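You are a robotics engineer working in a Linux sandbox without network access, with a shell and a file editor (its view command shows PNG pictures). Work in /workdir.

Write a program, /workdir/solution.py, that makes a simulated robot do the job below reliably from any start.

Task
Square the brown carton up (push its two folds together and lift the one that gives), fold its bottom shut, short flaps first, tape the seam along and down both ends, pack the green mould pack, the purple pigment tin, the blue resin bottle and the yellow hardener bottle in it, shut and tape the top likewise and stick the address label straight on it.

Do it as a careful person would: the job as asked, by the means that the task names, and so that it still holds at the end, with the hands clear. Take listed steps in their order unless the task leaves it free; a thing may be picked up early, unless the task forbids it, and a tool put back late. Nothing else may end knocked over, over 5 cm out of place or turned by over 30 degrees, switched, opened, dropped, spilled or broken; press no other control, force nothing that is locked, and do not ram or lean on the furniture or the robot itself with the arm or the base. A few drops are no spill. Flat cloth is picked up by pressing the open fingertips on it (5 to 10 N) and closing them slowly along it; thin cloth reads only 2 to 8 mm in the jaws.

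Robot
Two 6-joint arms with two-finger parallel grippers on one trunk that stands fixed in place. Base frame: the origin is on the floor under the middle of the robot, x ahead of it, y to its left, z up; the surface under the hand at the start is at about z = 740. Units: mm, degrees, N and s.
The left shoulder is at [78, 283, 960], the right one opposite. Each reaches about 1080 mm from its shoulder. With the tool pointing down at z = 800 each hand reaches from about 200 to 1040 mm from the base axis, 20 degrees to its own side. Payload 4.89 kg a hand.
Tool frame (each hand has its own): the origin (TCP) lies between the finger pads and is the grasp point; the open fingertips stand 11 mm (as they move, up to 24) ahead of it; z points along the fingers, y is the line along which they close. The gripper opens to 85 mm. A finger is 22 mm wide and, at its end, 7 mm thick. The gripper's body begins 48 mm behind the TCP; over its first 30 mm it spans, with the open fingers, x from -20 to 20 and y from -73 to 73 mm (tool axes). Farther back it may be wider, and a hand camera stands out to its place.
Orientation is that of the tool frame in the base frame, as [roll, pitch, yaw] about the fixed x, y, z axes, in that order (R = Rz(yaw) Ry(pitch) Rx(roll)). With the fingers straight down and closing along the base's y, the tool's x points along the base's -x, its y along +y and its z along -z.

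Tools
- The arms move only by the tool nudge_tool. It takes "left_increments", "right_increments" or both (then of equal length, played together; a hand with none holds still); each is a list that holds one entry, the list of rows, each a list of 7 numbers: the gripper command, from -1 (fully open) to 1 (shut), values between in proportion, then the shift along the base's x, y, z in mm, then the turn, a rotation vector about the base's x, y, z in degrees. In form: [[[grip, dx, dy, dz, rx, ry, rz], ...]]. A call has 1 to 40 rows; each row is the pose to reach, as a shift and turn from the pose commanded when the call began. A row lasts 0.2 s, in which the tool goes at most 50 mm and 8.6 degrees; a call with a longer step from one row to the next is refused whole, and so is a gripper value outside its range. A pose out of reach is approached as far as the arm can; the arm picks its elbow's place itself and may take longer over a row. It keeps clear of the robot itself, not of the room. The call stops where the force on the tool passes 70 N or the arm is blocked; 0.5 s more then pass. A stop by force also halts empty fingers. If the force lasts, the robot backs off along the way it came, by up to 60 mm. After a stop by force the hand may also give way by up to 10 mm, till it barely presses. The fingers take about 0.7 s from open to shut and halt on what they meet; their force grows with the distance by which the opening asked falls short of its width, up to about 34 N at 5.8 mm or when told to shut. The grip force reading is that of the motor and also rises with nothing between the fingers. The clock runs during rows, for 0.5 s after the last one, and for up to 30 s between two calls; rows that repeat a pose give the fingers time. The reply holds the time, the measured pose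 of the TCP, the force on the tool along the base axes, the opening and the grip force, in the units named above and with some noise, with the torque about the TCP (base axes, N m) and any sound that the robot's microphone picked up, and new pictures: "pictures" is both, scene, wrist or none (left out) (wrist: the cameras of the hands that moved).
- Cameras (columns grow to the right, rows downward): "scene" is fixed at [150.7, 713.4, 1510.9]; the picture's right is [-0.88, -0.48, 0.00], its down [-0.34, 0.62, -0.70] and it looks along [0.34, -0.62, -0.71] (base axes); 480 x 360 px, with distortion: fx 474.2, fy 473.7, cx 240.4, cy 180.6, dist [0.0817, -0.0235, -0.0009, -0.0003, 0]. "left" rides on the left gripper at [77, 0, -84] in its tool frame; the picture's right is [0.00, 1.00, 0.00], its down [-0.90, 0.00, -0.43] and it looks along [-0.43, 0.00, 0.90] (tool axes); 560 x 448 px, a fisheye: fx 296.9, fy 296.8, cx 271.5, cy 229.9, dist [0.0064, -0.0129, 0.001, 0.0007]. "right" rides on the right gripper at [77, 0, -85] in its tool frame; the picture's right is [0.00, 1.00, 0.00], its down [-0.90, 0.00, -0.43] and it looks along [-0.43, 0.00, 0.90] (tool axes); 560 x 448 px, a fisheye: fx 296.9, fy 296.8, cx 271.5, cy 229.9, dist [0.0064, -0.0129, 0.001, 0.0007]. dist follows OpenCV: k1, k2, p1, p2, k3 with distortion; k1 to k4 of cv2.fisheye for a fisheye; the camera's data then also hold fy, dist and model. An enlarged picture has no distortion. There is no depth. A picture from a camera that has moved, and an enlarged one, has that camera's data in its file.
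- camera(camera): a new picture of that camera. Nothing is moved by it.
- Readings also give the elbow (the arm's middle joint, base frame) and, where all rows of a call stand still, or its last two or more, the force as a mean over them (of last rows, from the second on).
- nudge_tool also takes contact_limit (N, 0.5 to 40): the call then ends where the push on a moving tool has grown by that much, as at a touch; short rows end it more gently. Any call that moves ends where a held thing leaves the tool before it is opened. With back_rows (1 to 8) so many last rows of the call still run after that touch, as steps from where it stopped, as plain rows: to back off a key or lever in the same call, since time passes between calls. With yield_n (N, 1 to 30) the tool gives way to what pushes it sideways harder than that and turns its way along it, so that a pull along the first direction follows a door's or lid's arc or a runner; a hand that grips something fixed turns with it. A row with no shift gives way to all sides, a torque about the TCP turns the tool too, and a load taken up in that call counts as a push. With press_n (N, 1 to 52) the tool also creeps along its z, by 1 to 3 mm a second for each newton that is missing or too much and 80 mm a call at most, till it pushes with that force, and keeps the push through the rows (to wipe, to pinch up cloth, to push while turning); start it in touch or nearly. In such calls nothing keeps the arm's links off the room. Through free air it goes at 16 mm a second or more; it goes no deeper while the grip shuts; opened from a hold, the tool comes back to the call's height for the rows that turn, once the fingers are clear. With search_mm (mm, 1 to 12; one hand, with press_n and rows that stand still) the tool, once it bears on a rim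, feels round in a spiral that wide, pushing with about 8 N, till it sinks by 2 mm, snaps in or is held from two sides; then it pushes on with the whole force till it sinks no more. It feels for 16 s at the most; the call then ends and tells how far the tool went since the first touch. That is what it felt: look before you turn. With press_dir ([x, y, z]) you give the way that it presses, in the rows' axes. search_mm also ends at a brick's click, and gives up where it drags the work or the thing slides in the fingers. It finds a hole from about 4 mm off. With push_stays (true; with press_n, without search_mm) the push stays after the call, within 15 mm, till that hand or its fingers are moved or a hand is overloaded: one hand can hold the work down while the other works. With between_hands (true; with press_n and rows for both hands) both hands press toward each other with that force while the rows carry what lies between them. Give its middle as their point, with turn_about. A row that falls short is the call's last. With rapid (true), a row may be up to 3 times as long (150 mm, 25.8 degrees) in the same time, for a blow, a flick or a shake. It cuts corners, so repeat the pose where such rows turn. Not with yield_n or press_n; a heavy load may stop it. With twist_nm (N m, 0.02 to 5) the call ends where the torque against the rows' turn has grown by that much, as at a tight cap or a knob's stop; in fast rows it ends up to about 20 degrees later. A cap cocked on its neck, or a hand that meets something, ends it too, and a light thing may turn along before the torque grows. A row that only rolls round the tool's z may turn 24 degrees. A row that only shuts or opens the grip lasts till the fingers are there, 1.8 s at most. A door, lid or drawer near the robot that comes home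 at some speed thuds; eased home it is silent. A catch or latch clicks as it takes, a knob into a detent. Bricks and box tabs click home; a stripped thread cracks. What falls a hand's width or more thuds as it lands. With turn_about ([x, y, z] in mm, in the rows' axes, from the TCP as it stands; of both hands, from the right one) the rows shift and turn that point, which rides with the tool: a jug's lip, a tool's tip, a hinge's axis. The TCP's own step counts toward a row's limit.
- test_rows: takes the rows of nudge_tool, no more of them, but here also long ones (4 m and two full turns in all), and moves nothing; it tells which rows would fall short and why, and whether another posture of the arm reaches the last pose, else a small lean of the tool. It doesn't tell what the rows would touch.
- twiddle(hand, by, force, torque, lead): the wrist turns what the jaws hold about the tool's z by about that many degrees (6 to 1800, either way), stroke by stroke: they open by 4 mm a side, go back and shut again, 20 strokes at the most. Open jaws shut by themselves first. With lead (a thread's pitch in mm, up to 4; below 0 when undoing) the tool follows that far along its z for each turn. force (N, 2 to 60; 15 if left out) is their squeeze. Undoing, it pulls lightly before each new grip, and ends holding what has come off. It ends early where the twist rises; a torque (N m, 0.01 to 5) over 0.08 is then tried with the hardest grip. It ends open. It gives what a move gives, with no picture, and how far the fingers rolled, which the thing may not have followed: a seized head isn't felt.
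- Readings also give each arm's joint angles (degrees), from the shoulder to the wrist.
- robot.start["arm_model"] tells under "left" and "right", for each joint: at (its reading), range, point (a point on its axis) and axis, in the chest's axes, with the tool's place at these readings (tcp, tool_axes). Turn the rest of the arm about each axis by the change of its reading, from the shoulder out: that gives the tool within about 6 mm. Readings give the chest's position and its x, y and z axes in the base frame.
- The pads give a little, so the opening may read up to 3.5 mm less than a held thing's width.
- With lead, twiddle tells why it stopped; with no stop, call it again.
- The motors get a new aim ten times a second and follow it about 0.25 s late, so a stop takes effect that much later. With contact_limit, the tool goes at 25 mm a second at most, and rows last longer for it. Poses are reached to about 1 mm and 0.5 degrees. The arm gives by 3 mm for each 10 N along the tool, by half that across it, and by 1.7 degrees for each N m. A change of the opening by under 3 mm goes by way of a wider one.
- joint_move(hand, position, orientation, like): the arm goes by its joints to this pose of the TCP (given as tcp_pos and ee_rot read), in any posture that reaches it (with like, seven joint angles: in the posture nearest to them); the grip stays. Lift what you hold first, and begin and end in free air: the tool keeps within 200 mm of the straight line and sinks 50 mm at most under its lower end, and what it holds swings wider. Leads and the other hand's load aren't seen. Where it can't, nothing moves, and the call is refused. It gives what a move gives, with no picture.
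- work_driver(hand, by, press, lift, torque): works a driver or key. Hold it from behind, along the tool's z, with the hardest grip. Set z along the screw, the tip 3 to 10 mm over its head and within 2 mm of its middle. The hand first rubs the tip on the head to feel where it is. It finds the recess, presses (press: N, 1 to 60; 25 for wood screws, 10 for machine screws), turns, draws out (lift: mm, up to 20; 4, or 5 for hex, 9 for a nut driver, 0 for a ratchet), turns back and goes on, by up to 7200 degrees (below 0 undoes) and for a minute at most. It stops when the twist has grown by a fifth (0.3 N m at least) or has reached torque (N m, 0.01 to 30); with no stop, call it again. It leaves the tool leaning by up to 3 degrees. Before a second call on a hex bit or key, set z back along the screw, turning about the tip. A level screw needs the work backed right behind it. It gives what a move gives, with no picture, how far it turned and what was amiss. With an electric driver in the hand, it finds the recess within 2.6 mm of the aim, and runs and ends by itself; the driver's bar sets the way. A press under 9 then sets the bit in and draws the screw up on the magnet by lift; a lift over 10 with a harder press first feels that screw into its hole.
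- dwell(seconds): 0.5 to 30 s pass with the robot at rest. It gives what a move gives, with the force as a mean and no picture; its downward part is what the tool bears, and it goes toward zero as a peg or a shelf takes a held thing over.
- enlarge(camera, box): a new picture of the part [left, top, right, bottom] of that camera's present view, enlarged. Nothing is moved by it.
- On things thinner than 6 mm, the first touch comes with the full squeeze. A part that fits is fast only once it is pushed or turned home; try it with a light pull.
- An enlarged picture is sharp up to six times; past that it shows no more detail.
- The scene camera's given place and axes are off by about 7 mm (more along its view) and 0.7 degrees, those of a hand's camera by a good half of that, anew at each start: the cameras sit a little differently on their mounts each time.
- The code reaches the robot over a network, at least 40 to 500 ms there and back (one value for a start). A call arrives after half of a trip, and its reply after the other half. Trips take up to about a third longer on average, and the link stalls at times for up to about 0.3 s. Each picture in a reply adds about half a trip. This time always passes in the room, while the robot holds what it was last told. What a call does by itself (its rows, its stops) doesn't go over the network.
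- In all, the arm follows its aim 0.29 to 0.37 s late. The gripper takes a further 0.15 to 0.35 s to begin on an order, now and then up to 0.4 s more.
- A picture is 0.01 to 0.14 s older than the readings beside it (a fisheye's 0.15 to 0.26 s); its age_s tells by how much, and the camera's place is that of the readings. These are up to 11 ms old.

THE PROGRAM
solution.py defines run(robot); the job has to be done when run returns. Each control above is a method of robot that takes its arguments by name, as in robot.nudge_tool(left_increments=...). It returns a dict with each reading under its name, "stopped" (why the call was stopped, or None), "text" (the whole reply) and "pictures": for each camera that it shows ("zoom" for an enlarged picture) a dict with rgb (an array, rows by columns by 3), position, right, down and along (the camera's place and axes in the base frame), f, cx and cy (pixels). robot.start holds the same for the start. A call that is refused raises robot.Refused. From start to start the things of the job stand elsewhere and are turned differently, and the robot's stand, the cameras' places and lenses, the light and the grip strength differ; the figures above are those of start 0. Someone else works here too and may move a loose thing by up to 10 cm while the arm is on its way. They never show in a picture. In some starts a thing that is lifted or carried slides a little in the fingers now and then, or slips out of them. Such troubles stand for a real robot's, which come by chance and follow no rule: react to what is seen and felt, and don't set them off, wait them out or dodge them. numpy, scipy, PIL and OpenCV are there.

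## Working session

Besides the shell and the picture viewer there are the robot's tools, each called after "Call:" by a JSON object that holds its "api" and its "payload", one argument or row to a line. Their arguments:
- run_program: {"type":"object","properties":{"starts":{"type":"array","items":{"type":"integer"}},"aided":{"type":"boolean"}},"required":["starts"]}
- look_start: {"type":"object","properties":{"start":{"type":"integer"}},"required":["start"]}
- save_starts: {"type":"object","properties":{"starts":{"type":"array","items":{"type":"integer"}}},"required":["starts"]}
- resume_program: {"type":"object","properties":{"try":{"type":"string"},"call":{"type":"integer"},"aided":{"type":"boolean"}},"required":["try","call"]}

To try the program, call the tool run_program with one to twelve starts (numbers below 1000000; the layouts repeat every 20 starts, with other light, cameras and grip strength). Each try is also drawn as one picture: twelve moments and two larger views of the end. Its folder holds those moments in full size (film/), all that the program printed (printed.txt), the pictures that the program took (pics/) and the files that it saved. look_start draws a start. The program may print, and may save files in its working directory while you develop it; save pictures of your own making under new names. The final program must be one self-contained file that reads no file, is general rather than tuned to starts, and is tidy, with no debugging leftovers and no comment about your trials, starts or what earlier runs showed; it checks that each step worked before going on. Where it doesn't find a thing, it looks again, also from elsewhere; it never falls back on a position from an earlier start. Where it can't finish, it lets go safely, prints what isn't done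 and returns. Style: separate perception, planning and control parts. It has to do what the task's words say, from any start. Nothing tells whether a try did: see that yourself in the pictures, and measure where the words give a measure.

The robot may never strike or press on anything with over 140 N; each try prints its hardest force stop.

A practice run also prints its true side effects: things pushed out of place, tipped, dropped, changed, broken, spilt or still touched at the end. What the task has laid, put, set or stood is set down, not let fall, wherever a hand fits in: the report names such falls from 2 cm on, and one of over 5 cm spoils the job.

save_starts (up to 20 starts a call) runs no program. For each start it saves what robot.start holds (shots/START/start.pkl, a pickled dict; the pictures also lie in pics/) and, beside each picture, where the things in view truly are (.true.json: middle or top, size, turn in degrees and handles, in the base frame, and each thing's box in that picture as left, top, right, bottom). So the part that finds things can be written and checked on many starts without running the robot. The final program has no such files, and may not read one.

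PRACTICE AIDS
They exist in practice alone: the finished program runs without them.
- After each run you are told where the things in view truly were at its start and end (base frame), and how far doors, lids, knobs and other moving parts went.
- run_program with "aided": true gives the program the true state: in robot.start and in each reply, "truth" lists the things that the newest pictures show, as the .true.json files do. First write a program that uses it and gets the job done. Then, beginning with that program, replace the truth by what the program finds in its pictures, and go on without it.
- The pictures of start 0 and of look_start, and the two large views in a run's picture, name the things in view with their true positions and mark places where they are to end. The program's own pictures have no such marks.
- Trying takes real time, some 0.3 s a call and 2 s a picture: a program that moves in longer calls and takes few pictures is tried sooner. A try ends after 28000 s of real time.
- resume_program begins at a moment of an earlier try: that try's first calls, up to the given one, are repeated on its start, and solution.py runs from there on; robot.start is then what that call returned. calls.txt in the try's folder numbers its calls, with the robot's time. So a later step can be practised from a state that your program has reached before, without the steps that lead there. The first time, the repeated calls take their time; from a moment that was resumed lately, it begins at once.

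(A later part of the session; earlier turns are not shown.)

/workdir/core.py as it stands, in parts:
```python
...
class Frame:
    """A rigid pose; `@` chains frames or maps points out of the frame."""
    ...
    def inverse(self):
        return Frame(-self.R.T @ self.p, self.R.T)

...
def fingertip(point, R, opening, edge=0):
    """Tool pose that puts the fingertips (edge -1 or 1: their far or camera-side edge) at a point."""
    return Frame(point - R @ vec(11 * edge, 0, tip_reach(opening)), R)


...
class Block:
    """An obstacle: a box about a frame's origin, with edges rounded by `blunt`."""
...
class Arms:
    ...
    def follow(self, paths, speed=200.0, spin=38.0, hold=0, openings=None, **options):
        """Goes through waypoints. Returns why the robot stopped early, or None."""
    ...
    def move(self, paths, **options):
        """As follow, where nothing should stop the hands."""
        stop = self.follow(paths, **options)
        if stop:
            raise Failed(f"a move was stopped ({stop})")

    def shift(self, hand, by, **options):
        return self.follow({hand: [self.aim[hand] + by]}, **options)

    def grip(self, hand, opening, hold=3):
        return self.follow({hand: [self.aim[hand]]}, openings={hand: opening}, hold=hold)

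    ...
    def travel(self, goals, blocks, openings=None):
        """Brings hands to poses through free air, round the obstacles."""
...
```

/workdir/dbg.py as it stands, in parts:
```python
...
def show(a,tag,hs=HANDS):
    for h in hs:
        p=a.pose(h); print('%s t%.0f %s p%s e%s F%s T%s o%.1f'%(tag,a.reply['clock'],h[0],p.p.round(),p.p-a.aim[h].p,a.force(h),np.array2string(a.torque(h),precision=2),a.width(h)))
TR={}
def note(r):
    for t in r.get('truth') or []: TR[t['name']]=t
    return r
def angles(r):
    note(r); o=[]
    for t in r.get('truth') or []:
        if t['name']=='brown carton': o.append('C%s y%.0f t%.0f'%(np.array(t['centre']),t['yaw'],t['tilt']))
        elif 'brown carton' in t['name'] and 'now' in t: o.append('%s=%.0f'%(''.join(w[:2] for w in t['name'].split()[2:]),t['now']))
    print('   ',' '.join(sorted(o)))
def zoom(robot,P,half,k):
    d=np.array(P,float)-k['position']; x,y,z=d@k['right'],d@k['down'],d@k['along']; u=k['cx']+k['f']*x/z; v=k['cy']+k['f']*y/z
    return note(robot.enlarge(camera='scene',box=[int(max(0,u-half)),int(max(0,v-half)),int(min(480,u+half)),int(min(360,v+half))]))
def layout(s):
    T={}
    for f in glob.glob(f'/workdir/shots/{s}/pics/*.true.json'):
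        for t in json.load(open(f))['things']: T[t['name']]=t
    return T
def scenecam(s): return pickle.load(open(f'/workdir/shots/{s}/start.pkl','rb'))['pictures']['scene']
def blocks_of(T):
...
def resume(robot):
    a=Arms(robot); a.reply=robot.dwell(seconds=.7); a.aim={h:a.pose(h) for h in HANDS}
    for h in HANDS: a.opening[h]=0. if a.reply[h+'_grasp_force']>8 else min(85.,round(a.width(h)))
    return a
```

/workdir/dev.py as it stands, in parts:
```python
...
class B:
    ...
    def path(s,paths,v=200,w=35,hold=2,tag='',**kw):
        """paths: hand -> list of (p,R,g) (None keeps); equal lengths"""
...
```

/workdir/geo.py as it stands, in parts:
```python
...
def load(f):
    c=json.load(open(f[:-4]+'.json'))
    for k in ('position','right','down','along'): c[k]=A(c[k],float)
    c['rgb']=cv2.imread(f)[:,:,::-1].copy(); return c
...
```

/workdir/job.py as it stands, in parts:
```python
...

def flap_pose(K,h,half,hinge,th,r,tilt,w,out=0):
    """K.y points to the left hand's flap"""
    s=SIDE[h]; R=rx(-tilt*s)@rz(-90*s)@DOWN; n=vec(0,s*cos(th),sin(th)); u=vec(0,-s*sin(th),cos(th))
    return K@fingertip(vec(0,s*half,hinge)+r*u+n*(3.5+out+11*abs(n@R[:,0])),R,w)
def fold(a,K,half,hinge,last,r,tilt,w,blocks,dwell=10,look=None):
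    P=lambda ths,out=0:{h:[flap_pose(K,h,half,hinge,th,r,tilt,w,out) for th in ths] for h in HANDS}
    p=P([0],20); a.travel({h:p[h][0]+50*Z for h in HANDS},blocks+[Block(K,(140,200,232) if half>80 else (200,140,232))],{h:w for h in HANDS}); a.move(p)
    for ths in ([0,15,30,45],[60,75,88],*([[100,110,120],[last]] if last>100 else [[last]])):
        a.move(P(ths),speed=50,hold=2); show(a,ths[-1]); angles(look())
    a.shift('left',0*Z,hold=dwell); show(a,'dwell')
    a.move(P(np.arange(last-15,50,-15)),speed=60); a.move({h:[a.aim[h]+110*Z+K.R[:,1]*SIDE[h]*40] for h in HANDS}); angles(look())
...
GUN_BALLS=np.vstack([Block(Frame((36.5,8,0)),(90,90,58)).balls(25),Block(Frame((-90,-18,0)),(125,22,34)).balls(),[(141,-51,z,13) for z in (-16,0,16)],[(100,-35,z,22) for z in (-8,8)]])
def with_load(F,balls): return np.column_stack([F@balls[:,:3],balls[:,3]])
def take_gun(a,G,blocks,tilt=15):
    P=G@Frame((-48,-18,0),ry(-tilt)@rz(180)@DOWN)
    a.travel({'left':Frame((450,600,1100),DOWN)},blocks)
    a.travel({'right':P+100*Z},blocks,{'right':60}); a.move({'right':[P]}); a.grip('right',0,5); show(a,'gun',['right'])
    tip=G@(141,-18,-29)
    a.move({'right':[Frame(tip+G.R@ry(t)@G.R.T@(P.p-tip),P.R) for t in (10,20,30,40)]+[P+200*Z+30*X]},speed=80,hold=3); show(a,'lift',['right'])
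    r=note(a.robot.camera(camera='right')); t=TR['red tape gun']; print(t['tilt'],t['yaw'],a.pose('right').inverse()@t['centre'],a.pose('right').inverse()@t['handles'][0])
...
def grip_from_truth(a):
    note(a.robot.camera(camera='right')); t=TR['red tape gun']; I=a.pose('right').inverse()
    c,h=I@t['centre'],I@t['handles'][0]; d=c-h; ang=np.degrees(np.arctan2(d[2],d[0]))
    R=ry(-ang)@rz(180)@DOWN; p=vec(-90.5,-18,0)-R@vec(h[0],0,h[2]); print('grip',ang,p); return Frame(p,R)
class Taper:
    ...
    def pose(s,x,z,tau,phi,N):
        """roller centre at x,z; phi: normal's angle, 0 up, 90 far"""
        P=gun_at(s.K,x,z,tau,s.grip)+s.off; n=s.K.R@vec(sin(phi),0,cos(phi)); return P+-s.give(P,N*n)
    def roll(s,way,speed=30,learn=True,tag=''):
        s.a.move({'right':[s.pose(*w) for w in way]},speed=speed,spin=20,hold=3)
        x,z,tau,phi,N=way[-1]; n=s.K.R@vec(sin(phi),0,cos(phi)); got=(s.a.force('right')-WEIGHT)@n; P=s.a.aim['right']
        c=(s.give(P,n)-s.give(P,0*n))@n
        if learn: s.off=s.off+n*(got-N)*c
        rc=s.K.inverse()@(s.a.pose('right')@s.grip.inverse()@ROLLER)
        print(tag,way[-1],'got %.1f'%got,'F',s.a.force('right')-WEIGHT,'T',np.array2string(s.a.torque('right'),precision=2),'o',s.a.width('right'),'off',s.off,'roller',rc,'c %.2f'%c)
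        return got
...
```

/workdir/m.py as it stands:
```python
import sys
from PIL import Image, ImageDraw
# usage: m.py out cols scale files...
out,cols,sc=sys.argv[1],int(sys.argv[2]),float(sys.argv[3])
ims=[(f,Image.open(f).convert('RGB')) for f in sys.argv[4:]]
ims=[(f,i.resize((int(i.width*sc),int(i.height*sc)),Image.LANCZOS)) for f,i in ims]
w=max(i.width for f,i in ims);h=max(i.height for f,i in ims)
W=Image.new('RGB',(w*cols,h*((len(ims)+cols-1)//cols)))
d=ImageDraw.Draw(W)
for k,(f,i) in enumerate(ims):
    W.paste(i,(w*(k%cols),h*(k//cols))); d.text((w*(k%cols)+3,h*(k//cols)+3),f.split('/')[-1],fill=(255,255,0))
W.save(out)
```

Call:
{"api": "resume_program", "payload": {
  "try": "033_start3",
  "call": 209,
  "aided": true
}}

```text
start 3: the program ran to its end; ended at 505 s after 41 calls; force stops 0; side effects: none; picture: runs/034_start3/film.png
truly, at the start (base frame, mm): brown carton middle [484.0, 70.0, 742.0], turned -93.0 degrees; green mould pack middle [357.0, -225.0, 761.0], turned -91.0 degrees; brown carton inside top [440.0, 72.0, 808.0], turned -93.0 degrees; purple pigment tin middle [335.0, -40.0, 756.0], turned 156.0 degrees; blue resin bottle middle [656.0, -36.0, 780.0], turned -128.0 degrees; yellow hardener bottle middle [556.0, -219.0, 775.0], turned -7.0 degrees; address label middle [655.0, -194.0, 815.0], turned -86.0 degrees; upper cottage storey middle [535.0, -308.0, 767.0], turned -110.0 degrees; red cottage roof middle [632.0, -338.0, 771.0], turned -90.0 degrees; lower cottage storey middle [457.0, -353.0, 763.0], turned -75.0 degrees; red tape gun middle [503.0, 263.0, 769.0], turned 3.0 degrees; label feeder middle [735.0, -189.0, 808.0], turned -86.0 degrees; garden base middle [532.0, -538.0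, 753.0], turned -90.0 degrees; red turret top middle [382.0, -293.0, 754.0], turned -90.0 degrees; brown carton left top flap middle [566.0, 96.0, 748.0], turned to 0.0 degrees (shut 90.0, open 0.0); battery tea light middle [372.0, -373.0, 757.0], turned -90.0 degrees
truly, at the end (base frame, mm): brown carton middle [489.0, 91.0, 792.0], turned 0.0 degrees; green mould pack middle [432.0, 28.0, 768.0], turned 92.0 degrees; brown carton inside top [489.0, 24.0, 748.0], turned 0.0 degrees; purple pigment tin middle [546.0, 24.0, 763.0], turned -174.0 degrees; blue resin bottle middle [491.0, 51.0, 784.0], turned -78.0 degrees; yellow hardener bottle middle [490.0, -6.0, 778.0], turned -120.0 degrees; address label middle [655.0, -194.0, 815.0], turned -86.0 degrees; brown carton back top flap middle [490.0, -71.0, 860.0], turned to -59.8 degrees (shut 90.0, open 0.0); brown carton right top flap middle [587.0, 24.0, 872.0], turned to 0.0 degrees (shut 90.0, open 0.0); brown carton left top flap middle [393.0, 25.0, 872.0], turned to 0.0 degrees (shut 90.0, open 0.0); brown carton front top flap middle [489.0, 119.0, 861.0], turned to -56.3 degrees (shut 90.0, open 0.0); brown carton back wall middle [490.0, -43.0, 792.0], turned to 90.9 degrees (shut 90.0, open 0.0); brown carton right wall middle [587.0, 23.0, 792.0], turned to 89.1 degrees (shut 90.0, open 0.0); brown carton left wall middle [393.0, 25.0, 792.0], turned to 89.1 degrees (shut 90.0, open 0.0); brown carton back bottom flap middle [490.0, -10.0, 742.0], turned to 90.0 degrees (shut 90.0, open 0.0); brown carton right bottom flap middle [553.0, 23.0, 746.0], turned to 89.9 degrees (shut 90.0, open 0.0)
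truly, parts that move: brown carton left top flap turns from 90 (shut) to 0 (open) degrees: 0 at the start, 0 to 0 on the way, 0 at the end; brown carton front top flap turns from 90 (shut) to 0 (open) degrees: 0.4 at the start, -107.2 to 0.4 on the way, -56.3 at the end; brown carton back top flap turns from 90 (shut) to 0 (open) degrees: 0.9 at the start, -113.6 to 0.9 on the way, -59.8 at the end; brown carton back wall turns from 90 (shut) to 0 (open) degrees: 90.9 at the start, 90.9 to 90.9 on the way, 90.9 at the end; brown carton right top flap turns from 90 (shut) to 0 (open) degrees: 0 at the start, 0 to 0 on the way, 0 at the end; brown carton right wall turns from 90 (shut) to 0 (open) degrees: 89.1 at the start, 89.1 to 89.1 on the way, 89.1 at the end; brown carton left wall turns from 90 (shut) to 0 (open) degrees: 89.1 at the start, 89.1 to 89.1 on the way, 89.1 at the end; brown carton left bottom flap turns from 90 (shut) to 0 (open) degrees: 89.9 at the start, 89.9 to 89.9 on the way, 89.9 at the end
ot
down t436 r p[448.  23. 798.] e[0. 0. 0.] F[0.6 0.2 0.2] T[ 0.02 -0.02  0.01] o54.1
z [-1.2  1.3  2.6]
    C[489.  91. 792.] y0 t90 babofl=90 batofl=-60 bawa=91 frtofl=-56 lebofl=90 letofl=0 lewa=89 ritofl=0 riwa=89
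green mould pack [-54.    4.5 -24.5] 0
pick 4.09704762413131
grip t446 r p[334. -42. 777.] e[ 0.3  1.  -0.2] F[-0.8  0.1  1. ] T[ 0.   -0.02  0.03] o40.1
lift t448 r p[335. -43. 907.] e[ 0.9 -0.1  0. ] F[-0.8 -0.3  0.2] T[0.02 0.01 0.  ] o40.1
room 5.5527721355058475
in t454 r p[534.  22. 797.] e[-1.5  0.9  0.6] F[ 0.   0.1 -0.7] T[-0.02 -0.01  0.  ] o40.4
stopped in row 6 (right hand): the force on the tool changed by as much as was asked; the commanded pose now lies on the row's line, as far along as the tool got
down t456 r p[536.  22. 786.] e[0. 0. 0.] F[-0.1  0.2  1.7] T[-0.02 -0.01 -0.01] o40.4
z [ 0.   0.6 -1.8]
    C[489.  91. 792.] y0 t90 babofl=90 batofl=-60 bawa=91 frtofl=-56 letofl=0 lewa=89 ribofl=90 ritofl=0 riwa=89
purple pigment tin [ 56.   -0.5 -29.5] 0
pick 11.62602971569018
grip t467 r p[654. -36. 803.] e[-1.4  1.  -0.8] F[0.7 0.3 0.2] T[0.03 0.   0.01] o37.1
lift t469 r p[656. -36. 934.] e[0.4 0.6 0.2] F[ 0.3  0.6 -0.1] T[-0.01  0.    0.01] o37.1
room 13.681137260616993
in t475 r p[489.  49. 818.] e[-0.7 -0.   0. ] F[-0.8  0.  -0.6] T[-0.01  0.01  0.01] o37.1
stopped in row 6 (right hand): the force on the tool changed by as much as was asked; the commanded pose now lies on the row's line, as far along as the tool got
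down t477 r p[491.  49. 807.] e[0. 0. 0.] F[ 0.   0.  -0.2] T[ 0.01 -0.01  0.01] o37.1
z [ 0.6  0.1 -3.1]
    C[489.  91. 792.] y0 t90 batofl=-60 bawa=91 frbofl=90 frtofl=-56 lebofl=90 letofl=0 lewa=89 ribofl=90 ritofl=0 riwa=89
blue resin bottle [ 1.  26.5 -8.5] 0
pick 28.083066080460892
grip t489 r p[ 557. -220.  796.] e[ 0.3 -1.2 -2.2] F[ 0.  -0.2 -0.2] T[-0.03 -0.01 -0.03] o30.3
lift t491 r p[ 553. -218.  929.] e[-3.9  0.2  0.5] F[-0.3  0.5 -0.4] T[ 0.02  0.01 -0.01] o30.3
room 12.798153475745302
in t499 r p[488.  -7. 814.] e[-1.6 -0.3  1.3] F[ 0.5 -0.9  0. ] T[-0.03  0.01 -0.01] o30.3
stopped in row 6 (right hand): the force on the tool changed by as much as was asked; the commanded pose now lies on the row's line, as far along as the tool got
down t501 r p[490.  -7. 800.] e[0. 0. 0.] F[ 0.1 -0.3  0.5] T[-0.03 -0.02  0.01] o30.3
z [-0.5 -0.2 -5. ]
    C[489.  91. 792.] y0 t90 babofl=90 batofl=-60 bawa=91 frtofl=-56 letofl=0 lewa=89 ribofl=90 ritofl=0 riwa=89
yellow hardener bottle [  0.  -30.5 -14.5] 0
```

```bash
cd /workdir
python3 - <<'E'
s=open('job.py').read()
a=s.index('def flap_pose'); b=s.index('def fold(')
s=s[:a]+'''def flap_pose(K,h,half,hinge,th,r,tilt,w,out=0):
    """K.y points to the left hand's flap"""
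    s=SIDE[h]; R=rx(-tilt*s)@rz(-90*s)@DOWN; n=vec(0,s*cos(th),sin(th)); u=vec(0,-s*sin(th),cos(th)); base=vec(0,s*half,hinge)+n*3.5
    if th<-tilt: return K@fingertip(base+65*u+(65-r)*R[:,2]+out*R[:,0],R,w,-1)
    return K@fingertip(base+r*u+n*(out+11*abs(n@R[:,0])),R,w)
'''+s[b:]
open('job.py','w').write(s)
E
tail -1 runs/034_start3/calls.txt
cat > solution.py <<'E'
import sys; sys.path.insert(0,'/workdir')
from job import *
def run(robot):
    a=resume(robot); k=scenecam(3); T=layout(3); Bd=blocks_of(T); B=[b for n,b in Bd.items() if n.split()[-1] not in ('pack','tin','bottle')]
    K=Frame((490,24,792.5),rz(0)); look=lambda:zoom(robot,K.p+50*Z,60,k); box=Block(K+30*Z,(200,260,170))
    S=K@Frame(R=rz(-90))
    P=lambda ths,out=0:{h:[flap_pose(S,h,95,47,th,48,np.interp(th,[60,120],[15,10]),14,out) for th in ths] for h in HANDS}
    p=P([0],20); a.travel({h:p[h][0]+50*Z for h in HANDS},B+[box],{h:14 for h in HANDS}); a.move(p)
    a.move(P([0,15,30,45,60,75,90,100,110,120]),speed=50,hold=1); show(a,120); angles(look())
    a.move(P([130,138]),speed=30,hold=2); show(a,138); angles(look())
    robot.dwell(seconds=5)
    a.move(P(np.arange(125,60,-15)),speed=60); a.move({h:[a.aim[h]+110*Z+S.R[:,1]*SIDE[h]*40] for h in HANDS}); angles(look())
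    P=lambda ths,out=0:{h:[flap_pose(K,h,65,51,th,np.interp(th,[30,84],[50,40]),np.interp(th,[-40,0],[42,30]),60,out) for th in ths] for h in HANDS}
    p=P([-62],12); a.travel({h:p[h][0]+40*Z+SIDE[h]*40*Y for h in HANDS},B+[box],{h:60 for h in HANDS}); a.move(p); show(a,'by'); angles(look())
    for ths in ([-60,-45,-30],[-15,0,15,30],[45,60,75,84]):
        print(a.follow(P(ths),speed=50,hold=2,contact_limit=14)); show(a,ths[-1]); angles(look())
    a.move({h:[a.aim[h]+25*Z+K.R[:,1]*SIDE[h]*15,a.aim[h]+120*Z+K.R[:,1]*SIDE[h]*80] for h in HANDS},speed=100); angles(look())
E
```

```text
250 504.9 s camera
```

Call:
{"api": "resume_program", "payload": {
  "try": "034_start3",
  "call": 250,
  "aided": true
}}

```text
start 3: the program ran to its end; ended at 545 s after 22 calls; force stops 0; side effects: none; picture: runs/035_start3/film.png
truly, at the start (base frame, mm): brown carton middle [484.0, 70.0, 742.0], turned -93.0 degrees; green mould pack middle [357.0, -225.0, 761.0], turned -91.0 degrees; brown carton inside top [440.0, 72.0, 808.0], turned -93.0 degrees; purple pigment tin middle [335.0, -40.0, 756.0], turned 156.0 degrees; blue resin bottle middle [656.0, -36.0, 780.0], turned -128.0 degrees; yellow hardener bottle middle [556.0, -219.0, 775.0], turned -7.0 degrees; address label middle [655.0, -194.0, 815.0], turned -86.0 degrees; upper cottage storey middle [535.0, -308.0, 767.0], turned -110.0 degrees; red cottage roof middle [632.0, -338.0, 771.0], turned -90.0 degrees; lower cottage storey middle [457.0, -353.0, 763.0], turned -75.0 degrees; red tape gun middle [503.0, 263.0, 769.0], turned 3.0 degrees; label feeder middle [735.0, -189.0, 808.0], turned -86.0 degrees; garden base middle [532.0, -538.0, 753.0], turned -90.0 degrees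; red turret top middle [382.0, -293.0, 754.0], turned -90.0 degrees; brown carton left top flap middle [566.0, 96.0, 748.0], turned to 0.0 degrees (shut 90.0, open 0.0); battery tea light middle [372.0, -373.0, 757.0], turned -90.0 degrees
truly, at the end (base frame, mm): brown carton middle [489.0, 91.0, 792.0], turned 0.0 degrees; brown carton inside top [489.0, 24.0, 748.0], turned 0.0 degrees; blue resin bottle middle [492.0, 51.0, 784.0], turned -74.0 degrees; address label middle [655.0, -194.0, 815.0], turned -86.0 degrees; brown carton back top flap middle [489.0, -44.0, 876.0], turned to -2.3 degrees (shut 90.0, open 0.0); brown carton front top flap middle [489.0, 93.0, 876.0], turned to -2.6 degrees (shut 90.0, open 0.0); brown carton left top flap middle [425.0, 24.0, 846.0], turned to 77.6 degrees (shut 90.0, open 0.0); brown carton right top flap middle [554.0, 24.0, 845.0], turned to 79.3 degrees (shut 90.0, open 0.0); brown carton back wall middle [489.0, -43.0, 792.0], turned to 90.2 degrees (shut 90.0, open 0.0); red tape gun middle [501.0, 265.0, 769.0], turned 4.0 degrees; brown carton right wall middle [586.0, 24.0, 792.0], turned to 89.8 degrees (shut 90.0, open 0.0); brown carton left wall middle [392.0, 24.0, 792.0], turned to 89.8 degrees (shut 90.0, open 0.0); brown carton back bottom flap middle [489.0, -9.0, 742.0], turned to 90.0 degrees (shut 90.0, open 0.0); brown carton front bottom flap middle [489.0, 58.0, 742.0], turned to 90.1 degrees (shut 90.0, open 0.0); brown carton right bottom flap middle [553.0, 24.0, 746.0], turned to 89.8 degrees (shut 90.0, open 0.0); brown carton left bottom flap middle [426.0, 24.0, 746.0], turned to 89.8 degrees (shut 90.0, open 0.0)
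truly, parts that move: brown carton left top flap turns from 90 (shut) to 0 (open) degrees: 0 at the start, 0 to 131.3 on the way, 77.6 at the end; brown carton back top flap turns from 90 (shut) to 0 (open) degrees: -59.9 at the start, -59.9 to 17 on the way, -2.3 at the end; brown carton right top flap turns from 90 (shut) to 0 (open) degrees: 0 at the start, 0 to 134 on the way, 79.3 at the end; brown carton back wall turns from 90 (shut) to 0 (open) degrees: 90.9 at the start, 90.2 to 90.9 on the way, 90.2 at the end; brown carton front top flap turns from 90 (shut) to 0 (open) degrees: -56.4 at the start, -56.4 to 16.1 on the way, -2.6 at the end; brown carton right wall turns from 90 (shut) to 0 (open) degrees: 89.1 at the start, 89.1 to 89.8 on the way, 89.8 at the end; brown carton left wall turns from 90 (shut) to 0 (open) degrees: 89.1 at the start, 89.1 to 89.8 on the way, 89.8 at the end; brown carton back bottom flap turns from 90 (shut) to 0 (open) degrees: 90.1 at the start, 90 to 90.1 on the way, 90 at the end
120 t516 l p[542.  24. 849.] e[ 0.2 -0.1  1. ] F[-0.6  0.8  3.8] T[ 0.   -0.01  0.  ] o13.5
120 t516 r p[438.  27. 850.] e[0.  3.1 1.7] F[0.4 0.8 3.4] T[0.03 0.04 0.  ] o13.6
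    C[490.  90. 792.] y-1 t90 batofl=-60 bawa=91 frtofl=-56 lebofl=90 letofl=114 lewa=89 ribofl=90 ritofl=114 riwa=89
138 t518 l p[549.  24. 837.] e[1.5 0.4 0.5] F[-0.9 -0.4  2.6] T[0.03 0.01 0.  ] o13.5
138 t518 r p[434.  26. 838.] e[1.1 2.5 2. ] F[ 1.  -0.2  3.8] T[-0.04 -0.02  0.04] o13.6
    C[490.  90. 792.] y-1 t90 batofl=-60 bawa=91 frtofl=-56 lebofl=90 letofl=131 lewa=89 ribofl=90 ritofl=134 riwa=89
    C[490.  90. 792.] y-1 t90 batofl=-60 bawa=91 frtofl=-56 lebofl=90 letofl=78 lewa=89 ribofl=90 ritofl=79 riwa=89
by t533 l p[490. 166. 859.] e[-0.3 -1.5  1.2] F[0.1 0.6 0.4] T[0.01 0.05 0.02] o59.7
by t533 r p[ 490. -120.  856.] e[ 0.4 -0.1 -1.6] F[ 0.1 -1.2 -0.3] T[-0.02 -0.01  0.  ] o60.0
    C[490.  90. 792.] y-1 t90 babofl=90 batofl=-60 bawa=91 frbofl=90 frtofl=-56 letofl=78 ritofl=79 riwa=89
None
-30 t537 l p[490. 138. 893.] e[-0.2 -0.1 -0.6] F[-0.3  2.1 -1.4] T[ 0.02 -0.01 -0.04] o59.7
-30 t537 r p[491. -88. 893.] e[ 0.6  1.5 -1. ] F[ 0.2 -0.9 -2.1] T[-0.05 -0.01 -0.03] o60.0
    C[490.  91. 794.] y0 t89 babofl=90 batofl=-33 bawa=91 frbofl=90 frtofl=-30 letofl=78 lewa=89 ritofl=79 riwa=89
stopped in row 8 (left hand): the force on the tool changed by as much as was asked; the commanded pose now lies on the row's line, as far along as the tool got
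30 t540 l p[490.  97. 911.] e[0. 0. 0.] F[0.2 3.3 0.9] T[ 0.   -0.04  0.  ] o59.9
30 t540 r p[490. -47. 909.] e[0. 0. 0.] F[ 1.1 -3.4  0. ] T[-0.05 -0.03  0.  ] o60.0
    C[489.  91. 792.] y0 t90 babofl=90 batofl=16 bawa=90 frbofl=90 frtofl=15 letofl=78 lewa=90 ritofl=79 riwa=90
stopped in row 2 (left hand): the force on the tool changed by as much as was asked; the commanded pose now lies on the row's line, as far along as the tool got
84 t542 l p[490.  95. 911.] e[0. 0. 0.] F[0.  5.7 1.8] T[ 0.05  0.01 -0.09] o59.9
84 t542 r p[490. -46. 909.] e[0. 0. 0.] F[ 0.3 -4.8  0.4] T[-0.03  0.02  0.02] o60.0
    C[489.  91. 792.] y0 t90 babofl=90 batofl=17 bawa=90 frbofl=90 frtofl=16 letofl=78 lewa=90 ritofl=79 riwa=90
    C[489.  91. 792.] y0 t90 babofl=90 batofl=-2 bawa=90 frtofl=-3 letofl=78 lewa=90 ritofl=79 riwa=90
```

```bash
cd /workdir
cat > solution.py <<'E'
import sys; sys.path.insert(0,'/workdir')
from job import *
def run(robot):
    a=resume(robot); k=scenecam(3); T=layout(3); Bd=blocks_of(T); B=[b for n,b in Bd.items() if n.split()[-1] not in ('pack','tin','bottle')]
    K=Frame((489,24,792.5),rz(0)); look=lambda:zoom(robot,K.p+50*Z,60,k); box=Block(K+30*Z,(200,260,170))
    S=K@Frame(R=rz(-90))
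    P=lambda ths,out=0:{h:[flap_pose(S,h,95,47,th,48,np.interp(th,[60,120],[15,10]),14,out) for th in ths] for h in HANDS}
    def ang():
        note(look()); print('   t%.0f'%a.reply['clock'],[TR[f'brown carton {s} top flap']['now'] for s in ('left','right')])
    p=P([65]); a.travel({h:p[h][0]+80*Z for h in HANDS},B+[box],{h:14 for h in HANDS}); a.move(p); ang()
    for last,dw in ((138,0),(138,0),(138,10),(138,30),(138,30),(146,10)):
        a.move(P([75,90,100,110,120,130,last]),speed=60,hold=1); print(last,dw); ang()
        if dw: a.reply=robot.dwell(seconds=dw); show(a,'dw')
        a.move(P([125,110,95,80,65]),speed=60); ang()
E
```

```text
(no output)
```

Call:
{"api": "resume_program", "payload": {
  "try": "035_start3",
  "call": 272,
  "aided": true
}}

```text
start 3: the program ran to its end; ended at 665 s after 32 calls; force stops 0; side effects: none; picture: runs/036_start3/film.png
truly, at the start (base frame, mm): brown carton middle [484.0, 70.0, 742.0], turned -93.0 degrees; green mould pack middle [357.0, -225.0, 761.0], turned -91.0 degrees; brown carton inside top [440.0, 72.0, 808.0], turned -93.0 degrees; purple pigment tin middle [335.0, -40.0, 756.0], turned 156.0 degrees; blue resin bottle middle [656.0, -36.0, 780.0], turned -128.0 degrees; yellow hardener bottle middle [556.0, -219.0, 775.0], turned -7.0 degrees; address label middle [655.0, -194.0, 815.0], turned -86.0 degrees; upper cottage storey middle [535.0, -308.0, 767.0], turned -110.0 degrees; red cottage roof middle [632.0, -338.0, 771.0], turned -90.0 degrees; lower cottage storey middle [457.0, -353.0, 763.0], turned -75.0 degrees; red tape gun middle [503.0, 263.0, 769.0], turned 3.0 degrees; label feeder middle [735.0, -189.0, 808.0], turned -86.0 degrees; garden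 base middle [532.0, -538.0, 753.0], turned -90.0 degrees; red turret top middle [382.0, -293.0, 754.0], turned -90.0 degrees; brown carton left top flap middle [566.0, 96.0, 748.0], turned to 0.0 degrees (shut 90.0, open 0.0); battery tea light middle [372.0, -373.0, 757.0], turned -90.0 degrees
truly, at the end (base frame, mm): brown carton middle [488.0, 92.0, 792.0], turned 0.0 degrees; green mould pack middle [428.0, 28.0, 768.0], turned 90.0 degrees; purple pigment tin middle [548.0, 25.0, 763.0], turned 180.0 degrees; blue resin bottle middle [491.0, 52.0, 783.0], turned -74.0 degrees; yellow hardener bottle middle [488.0, -5.0, 778.0], turned -117.0 degrees; address label middle [655.0, -194.0, 815.0], turned -86.0 degrees; brown carton right top flap middle [552.0, 25.0, 842.0], turned to 84.7 degrees (shut 90.0, open 0.0); brown carton left top flap middle [425.0, 25.0, 843.0], turned to 83.3 degrees (shut 90.0, open 0.0); brown carton back top flap middle [489.0, -44.0, 876.0], turned to -3.4 degrees (shut 90.0, open 0.0); brown carton front top flap middle [488.0, 94.0, 876.0], turned to -3.9 degrees (shut 90.0, open 0.0); brown carton right wall middle [585.0, 25.0, 792.0], turned to 89.8 degrees (shut 90.0, open 0.0); brown carton left wall middle [392.0, 25.0, 792.0], turned to 89.8 degrees (shut 90.0, open 0.0); brown carton back wall middle [489.0, -42.0, 792.0], turned to 90.2 degrees (shut 90.0, open 0.0); brown carton right bottom flap middle [552.0, 25.0, 745.0], turned to 89.6 degrees (shut 90.0, open 0.0); brown carton left bottom flap middle [425.0, 25.0, 745.0], turned to 89.6 degrees (shut 90.0, open 0.0); brown carton back bottom flap middle [489.0, -9.0, 742.0], turned to 90.0 degrees (shut 90.0, open 0.0)
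truly, parts that move: brown carton left top flap turns from 90 (shut) to 0 (open) degrees: 0 at the start, 0 to 138.1 on the way, 83.3 at the end; brown carton back top flap turns from 90 (shut) to 0 (open) degrees: -59.8 at the start, -59.8 to 15.9 on the way, -3.4 at the end; brown carton right top flap turns from 90 (shut) to 0 (open) degrees: 0 at the start, 0 to 140.5 on the way, 84.7 at the end; brown carton front top flap turns from 90 (shut) to 0 (open) degrees: -56.3 at the start, -56.3 to 14.6 on the way, -3.9 at the end; brown carton back wall turns from 90 (shut) to 0 (open) degrees: 90.9 at the start, 90.2 to 90.9 on the way, 90.2 at the end; brown carton right wall turns from 90 (shut) to 0 (open) degrees: 89.1 at the start, 89.1 to 89.8 on the way, 89.8 at the end; brown carton left wall turns from 90 (shut) to 0 (open) degrees: 89.1 at the start, 89.1 to 89.8 on the way, 89.8 at the end; brown carton back bottom flap turns from 90 (shut) to 0 (open) degrees: 90 at the start, 90 to 90 on the way, 90 at the end
   t550 [77.2, 78.9]
138 0
   t553 [132.5, 132.1]
   t556 [78.3, 79.0]
138 0
   t558 [132.5, 133.4]
   t561 [78.8, 79.5]
138 10
   t564 [131.5, 132.8]
dw t575 l p[546.  25. 836.] e[-0.8  0.9  0.2] F[-2.1 -0.4  1.6] T[-0.02  0.03  0.03] o13.6
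dw t575 r p[432.  24. 836.] e[ 0.9 -0.3  0.1] F[0.8 0.  2.6] T[-0.02  0.    0.05] o13.7
   t577 [79.0, 79.8]
138 30
   t580 [131.3, 134.2]
dw t611 l p[547.  25. 837.] e[0.8 0.9 0.4] F[-1.2 -1.1  1.9] T[-0.03  0.02  0.03] o14.0
dw t611 r p[433.  24. 837.] e[ 1.1 -0.3  0.7] F[1.1 0.3 2. ] T[ 0.04 -0.02  0.  ] o13.6
   t613 [79.0, 80.9]
138 30
   t616 [132.2, 133.0]
dw t647 l p[546.  24. 837.] e[-0.3  0.4  0.6] F[-1.1 -0.5  2.2] T[-0.02  0.04 -0.01] o14.0
dw t647 r p[432.  23. 836.] e[ 0.3 -1.2  0.3] F[0.6 0.1 1.7] T[ 0.   -0.01  0.02] o14.0
   t649 [79.7, 80.9]
146 10
   t652 [138.1, 140.3]
dw t663 l p[549.  23. 832.] e[-1.1 -0.7  0.8] F[-0.7 -1.2  2. ] T[ 0.   -0.01  0.01] o14.0
dw t663 r p[429.  24. 833.] e[ 1.3 -0.3  1.7] F[ 3.8 -0.4  5.1] T[-0.03 -0.06  0.02] o13.6
   t665 [83.3, 84.7]
```

```bash
cd /workdir
tail -1 runs/036_start3/calls.txt
cat > solution.py <<'E'
import sys; sys.path.insert(0,'/workdir')
from job import *
def run(robot):
    a=resume(robot); k=scenecam(3); T=layout(3); Bd=blocks_of(T); B=[b for n,b in Bd.items() if n.split()[-1] not in ('pack','tin','bottle')]
    K=Frame((488.5,25,792.5),rz(0)); look=lambda:zoom(robot,K.p+50*Z,60,k); box=Block(K,(200,150,232))
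    S=K@Frame(R=rz(-90))
    a.move({h:[a.aim[h]+110*Z+S.R[:,1]*SIDE[h]*40] for h in HANDS})
    P=lambda ths,out=0:{h:[flap_pose(K,h,65,51,th,np.interp(th,[30,84],[50,40]),30,60,out) for th in ths] for h in HANDS}
    p=P([-4],12); a.travel({h:p[h][0]+40*Z+SIDE[h]*40*Y for h in HANDS},B+[box],{h:60 for h in HANDS}); a.move(p)
    for ths in ([0,15,30],[45],[60,75,84]):
        print(a.follow(P(ths),speed=50,hold=2,contact_limit=25)); show(a,ths[-1]); angles(look())
    a.move({h:[a.aim[h]+25*Z+K.R[:,1]*SIDE[h]*15,a.aim[h]+120*Z+K.R[:,1]*SIDE[h]*80] for h in HANDS},speed=100); angles(look())
    L=T['address label']; print(L,T['label feeder'])
    a.travel({'left':Frame((450,450,1100),DOWN)},B+[box])
    for p,R in (((600,-200,930),ry(10)@DOWN),((560,-200,880),ry(-20)@DOWN),((660,-290,880),rx(20)@rz(90)@DOWN)):
        try: a.travel({'right':Frame(p,R)},B+[box],{'right':85}); robot.camera(camera='right')
        except Failed as e: print(e)
E
```

```text
304 665.2 s enlarge
```

Call:
{"api": "resume_program", "payload": {
  "try": "036_start3",
  "call": 304,
  "aided": true
}}

```text
start 3: the program ran to its end; ended at 696 s after 19 calls; force stops 0; side effects: none; picture: runs/037_start3/film.png
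truly, at the start (base frame, mm): brown carton middle [484.0, 70.0, 742.0], turned -93.0 degrees; green mould pack middle [357.0, -225.0, 761.0], turned -91.0 degrees; brown carton inside top [440.0, 72.0, 808.0], turned -93.0 degrees; purple pigment tin middle [335.0, -40.0, 756.0], turned 156.0 degrees; blue resin bottle middle [656.0, -36.0, 780.0], turned -128.0 degrees; yellow hardener bottle middle [556.0, -219.0, 775.0], turned -7.0 degrees; address label middle [655.0, -194.0, 815.0], turned -86.0 degrees; upper cottage storey middle [535.0, -308.0, 767.0], turned -110.0 degrees; red cottage roof middle [632.0, -338.0, 771.0], turned -90.0 degrees; lower cottage storey middle [457.0, -353.0, 763.0], turned -75.0 degrees; red tape gun middle [503.0, 263.0, 769.0], turned 3.0 degrees; label feeder middle [735.0, -189.0, 808.0], turned -86.0 degrees; garden base middle [532.0, -538.0, 753.0], turned -90.0 degrees; red turret top middle [382.0, -293.0, 754.0], turned -90.0 degrees; brown carton left top flap middle [566.0, 96.0, 748.0], turned to 0.0 degrees (shut 90.0, open 0.0); battery tea light middle [372.0, -373.0, 757.0], turned -90.0 degrees
truly, at the end (base frame, mm): brown carton middle [489.0, 92.0, 792.0], turned 0.0 degrees; address label middle [655.0, -194.0, 815.0], turned -86.0 degrees; red cottage roof middle [632.0, -338.0, 771.0], turned -90.0 degrees; label feeder middle [735.0, -189.0, 808.0], turned -86.0 degrees; upper cottage storey middle [535.0, -308.0, 767.0], turned -110.0 degrees; lower cottage storey middle [457.0, -353.0, 763.0], turned -75.0 degrees; garden leaflet middle [826.0, -538.0, 873.0], turned -90.0 degrees; garden base middle [532.0, -538.0, 753.0], turned -90.0 degrees; red turret top middle [382.0, -293.0, 754.0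], turned -90.0 degrees; brown carton back top flap middle [488.0, -29.0, 874.0], turned to 23.0 degrees (shut 90.0, open 0.0); brown carton back wall middle [488.0, -42.0, 792.0], turned to 90.2 degrees (shut 90.0, open 0.0); battery tea light middle [372.0, -373.0, 757.0], turned -90.0 degrees; brown carton right wall middle [585.0, 24.0, 792.0], turned to 89.8 degrees (shut 90.0, open 0.0); brown carton right top flap middle [552.0, 25.0, 842.0], turned to 84.8 degrees (shut 90.0, open 0.0); fir tree middle [377.0, -456.0, 773.0], turned -90.0 degrees; fir tree middle [379.0, -523.0, 773.0], turned -90.0 degrees
truly, parts that move: brown carton left top flap turns from 90 (shut) to 0 (open) degrees: 0 at the start, 0 to 138.2 on the way, 83.3 at the end; brown carton back top flap turns from 90 (shut) to 0 (open) degrees: -3.3 at the start, -3.4 to 77.7 on the way, 23 at the end; brown carton front top flap turns from 90 (shut) to 0 (open) degrees: -3.7 at the start, -3.9 to 70.8 on the way, 19.5 at the end; brown carton right top flap turns from 90 (shut) to 0 (open) degrees: 78.9 at the start, 78.9 to 140.6 on the way, 84.8 at the end; brown carton back wall turns from 90 (shut) to 0 (open) degrees: 90.2 at the start, 90.2 to 90.2 on the way, 90.2 at the end; brown carton right wall turns from 90 (shut) to 0 (open) degrees: 89.8 at the start, 89.8 to 89.8 on the way, 89.8 at the end; brown carton left wall turns from 90 (shut) to 0 (open) degrees: 89.8 at the start, 89.8 to 89.8 on the way, 89.8 at the end; brown carton front bottom flap turns from 90 (shut) to 0 (open) degrees: 90 at the start, 90 to 90 on the way, 90 at the end
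None
30 t675 l p[489.  84. 909.] e[0.6 2.  1.6] F[ 0.9  1.5 -0.2] T[ 0.01  0.01 -0.01] o60.5
30 t675 r p[489. -32. 907.] e[0.6 0.2 0. ] F[-0.3 -1.5  1.6] T[ 0.01  0.   -0.04] o59.8
    C[489.  92. 792.] y0 t90 batofl=30 bawa=90 frbofl=90 frtofl=28 letofl=83 lewa=90 ritofl=85 riwa=90
None
45 t678 l p[490.  72. 899.] e[1.3 2.1 2. ] F[0.8 1.4 3.2] T[-0.04 -0.02 -0.02] o60.5
45 t678 r p[488. -21. 897.] e[ 0.  -0.3 -0.3] F[0.4 0.1 3.2] T[ 0.08 -0.05  0.01] o59.8
    C[489.  92. 792.] y0 t90 batofl=45 bawa=90 frbofl=90 frtofl=42 letofl=86 lewa=90 ritofl=86 riwa=90
None
84 t680 l p[490.  61. 877.] e[1.7 0.8 5.5] F[-0.7 -2.3  7. ] T[-0.02  0.13  0.  ] o60.6
84 t680 r p[489. -10. 873.] e[0.2 0.1 1.8] F[0.8 1.4 7.4] T[0.05 0.02 0.03] o60.4
    C[489.  92. 792.] y0 t90 batofl=78 bawa=90 frbofl=90 frtofl=71 letofl=89 lewa=90 ritofl=89 riwa=90
    C[489.  92. 792.] y0 t90 batofl=23 bawa=90 frbofl=90 frtofl=20 letofl=83 lewa=90 ritofl=85 riwa=90
{'name': 'address label', 'centre': [655.0, -194.0, 815.0], 'size': [54.0, 100.0, 0.0], 'yaw': -86.0, 'tilt': 0, 'foot_top_z': [813.0, 816.0], 'box': [-2, 193, 33, 251]} {'name': 'label feeder', 'centre': [735.0, -189.0, 808.0], 'size': [72.0, 140.0, 136.0], 'yaw': -86.0, 'tilt': 0, 'foot_top_z': [740.0, 876.0], 'box': [5, 215, 78, 317]}
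```

```bash
cd /workdir; python3 m.py v/a.png 2 1.2 runs/037_start3/pics/*right.png; tail -3 runs/037_start3/calls.txt
```

```text
321 692.4 s camera
322 695.5 s nudge_tool
323 695.8 s camera
```

View /workdir/v/a.png

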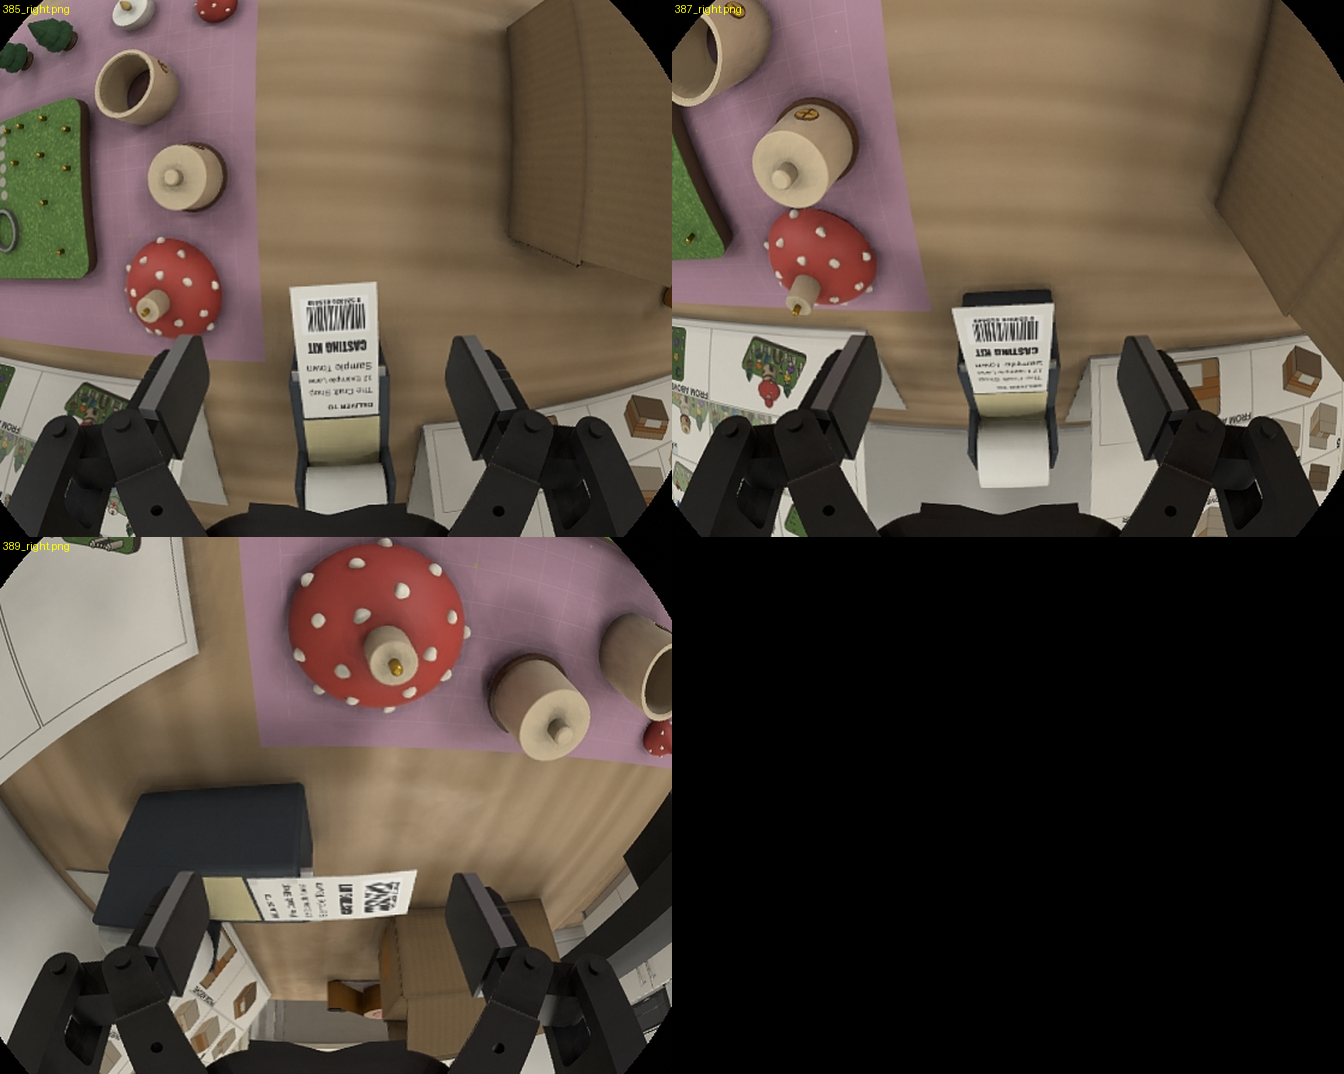

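```bash
cd /workdir
cat >> job.py <<'E'
def tape(a,K,G,B,look):
    box=Block(K,(200,140,232)); low=Block(K+-32*Z,(200,140,168)); W,H=98.5,53
    take_gun(a,G,B+[box]); grip=grip_from_truth(a); a.load['right']=with_load(grip.inverse(),GUN_BALLS)
    t=Taper(a,K,grip)
    a.travel({'right':t.pose(140,60,-5,90,0)},B+[box])
    hold=lambda x,z,w,p=-10:K@fingertip(vec(x,0,z),ry(p)@DOWN,w)
    a.travel({'left':hold(-55,130,85)},B+[box],{'left':85})
    a.move({'left':[hold(-55,85,85)]},speed=60); show(a,'hold',['left'])
    for z,w in ((78,70),(68,56),(58,44)): a.move({'left':[hold(-55,z,w)]},speed=60,openings={'left':w})
    a.move({'left':[hold(-55,49,44)]},speed=30,hold=2); show(a,'hold',['left']); angles(look(0))
    a.move({'right':[t.pose(125,0,-5,90,0)]})
    t.roll([(W+12,0,-5,90,4)],speed=15); t.roll([(W+12,25,-5,90,4.5)])
    arc=lambda sx,phis,tau,N:[(sx*W+12*sin(p),H+12*cos(p),tau,p,N) for p in phis]
    t.roll([(W+12,H-6,-5,90,4.5)]+arc(1,(90,60,30,0),-5,4)+[(88,H+12,-5,0,6)],speed=20)
    t.roll([(40,H+12,10,0,8)])
    a.move({'left':[hold(-55,70,44),hold(-70,120,44),hold(-70,120,44)+250*Y+150*Z]})
    t.roll([(0,H+12,25,0,7)]); t.roll([(-40,H+12,42,0,6)]); t.roll([(-80,H+12,58,0,5)])
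    a.travel({'left':hold(60,80,44,0)},B+[low]); a.move({'left':[hold(60,48,44,0)]},speed=30,hold=2); show(a,'hold',['left'])
    t.roll([(-92,H+12,58,0,4.5)],learn=False)
    t.roll([(-104,H+12,58,0,0),(-112,58,58,0,0),(-116,46,58,0,0),(-116,31,58,0,0),(-W-12,31,58,-90,3)],speed=20)
    t.roll([(-W-12,12,58,-90,4.5)]); t.roll([(-W-12,-3,58,-90,4.5)])
    for tau in (44,38,32):
        t.roll([(-W-12,-3,tau,-90,3)],learn=False)
        if a.reply.get('heard'): print('heard',tau,a.reply['heard']); break
    t.roll([(-W-40,-3,tau+5,-90,0)],learn=False); look(-90)
    a.move({'left':[a.aim['left']+60*Z]}); a.travel({'left':Frame((450,600,1100),DOWN)},B+[low])
    P=G@Frame((-48,-18,0),ry(-15)@rz(180)@DOWN)
    a.travel({'right':P+150*Z},B+[low]); flat=G@grip; tip=G@(141,-18,-29)
    tilt=lambda t:Frame(tip,G.R@ry(t)@G.R.T)@(flat+-tip)
    a.move({'right':[tilt(22)+20*Z]},speed=100); a.move({'right':[Frame(tilt(t).p,P.R)+2*Z for t in (22,15,8,1)]},speed=50,hold=1); show(a,'back',['right'])
    a.load['right']=None; a.grip('right',60); a.shift('right',100*Z)
E
cat > solution.py <<'E'
import sys; sys.path.insert(0,'/workdir')
from job import *
def run(robot):
    a=resume(robot); k=scenecam(3); T=layout(3); Bd=blocks_of(T); Bd.pop('red tape gun'); B=[b for n,b in Bd.items() if n.split()[-1] not in ('pack','tin','bottle')]
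    K=Frame((488.5,25,792.5),rz(0)); look=lambda x=0:zoom(robot,K.p+50*Z+x*X,50,k); box=Block(K,(200,150,232))
    P=lambda ths,out=0:{h:[flap_pose(K,h,65,51,th,np.interp(th,[30,84],[50,40]),30,60,out) for th in ths] for h in HANDS}
    p=P([18],12); a.travel({h:p[h][0]+40*Z+SIDE[h]*40*Y for h in HANDS},B+[box],{h:60 for h in HANDS}); a.move(p)
    print(a.follow(P([20,30,45,60,75,85,93]),speed=50,hold=2)); show(a,93); angles(look()); a.reply=robot.dwell(seconds=8); angles(look())
    a.move(P([75,60,45,30,20]),speed=70); a.move({h:[a.aim[h]+100*Z+K.R[:,1]*SIDE[h]*80] for h in HANDS}); angles(look())
    tape(a,K,Frame((501,265,769),rz(4)),B,look)
    a.travel({'right':Frame((450,-250,1050),DOWN)},B+[box]); angles(look())
E
```

```text
(no output)
```

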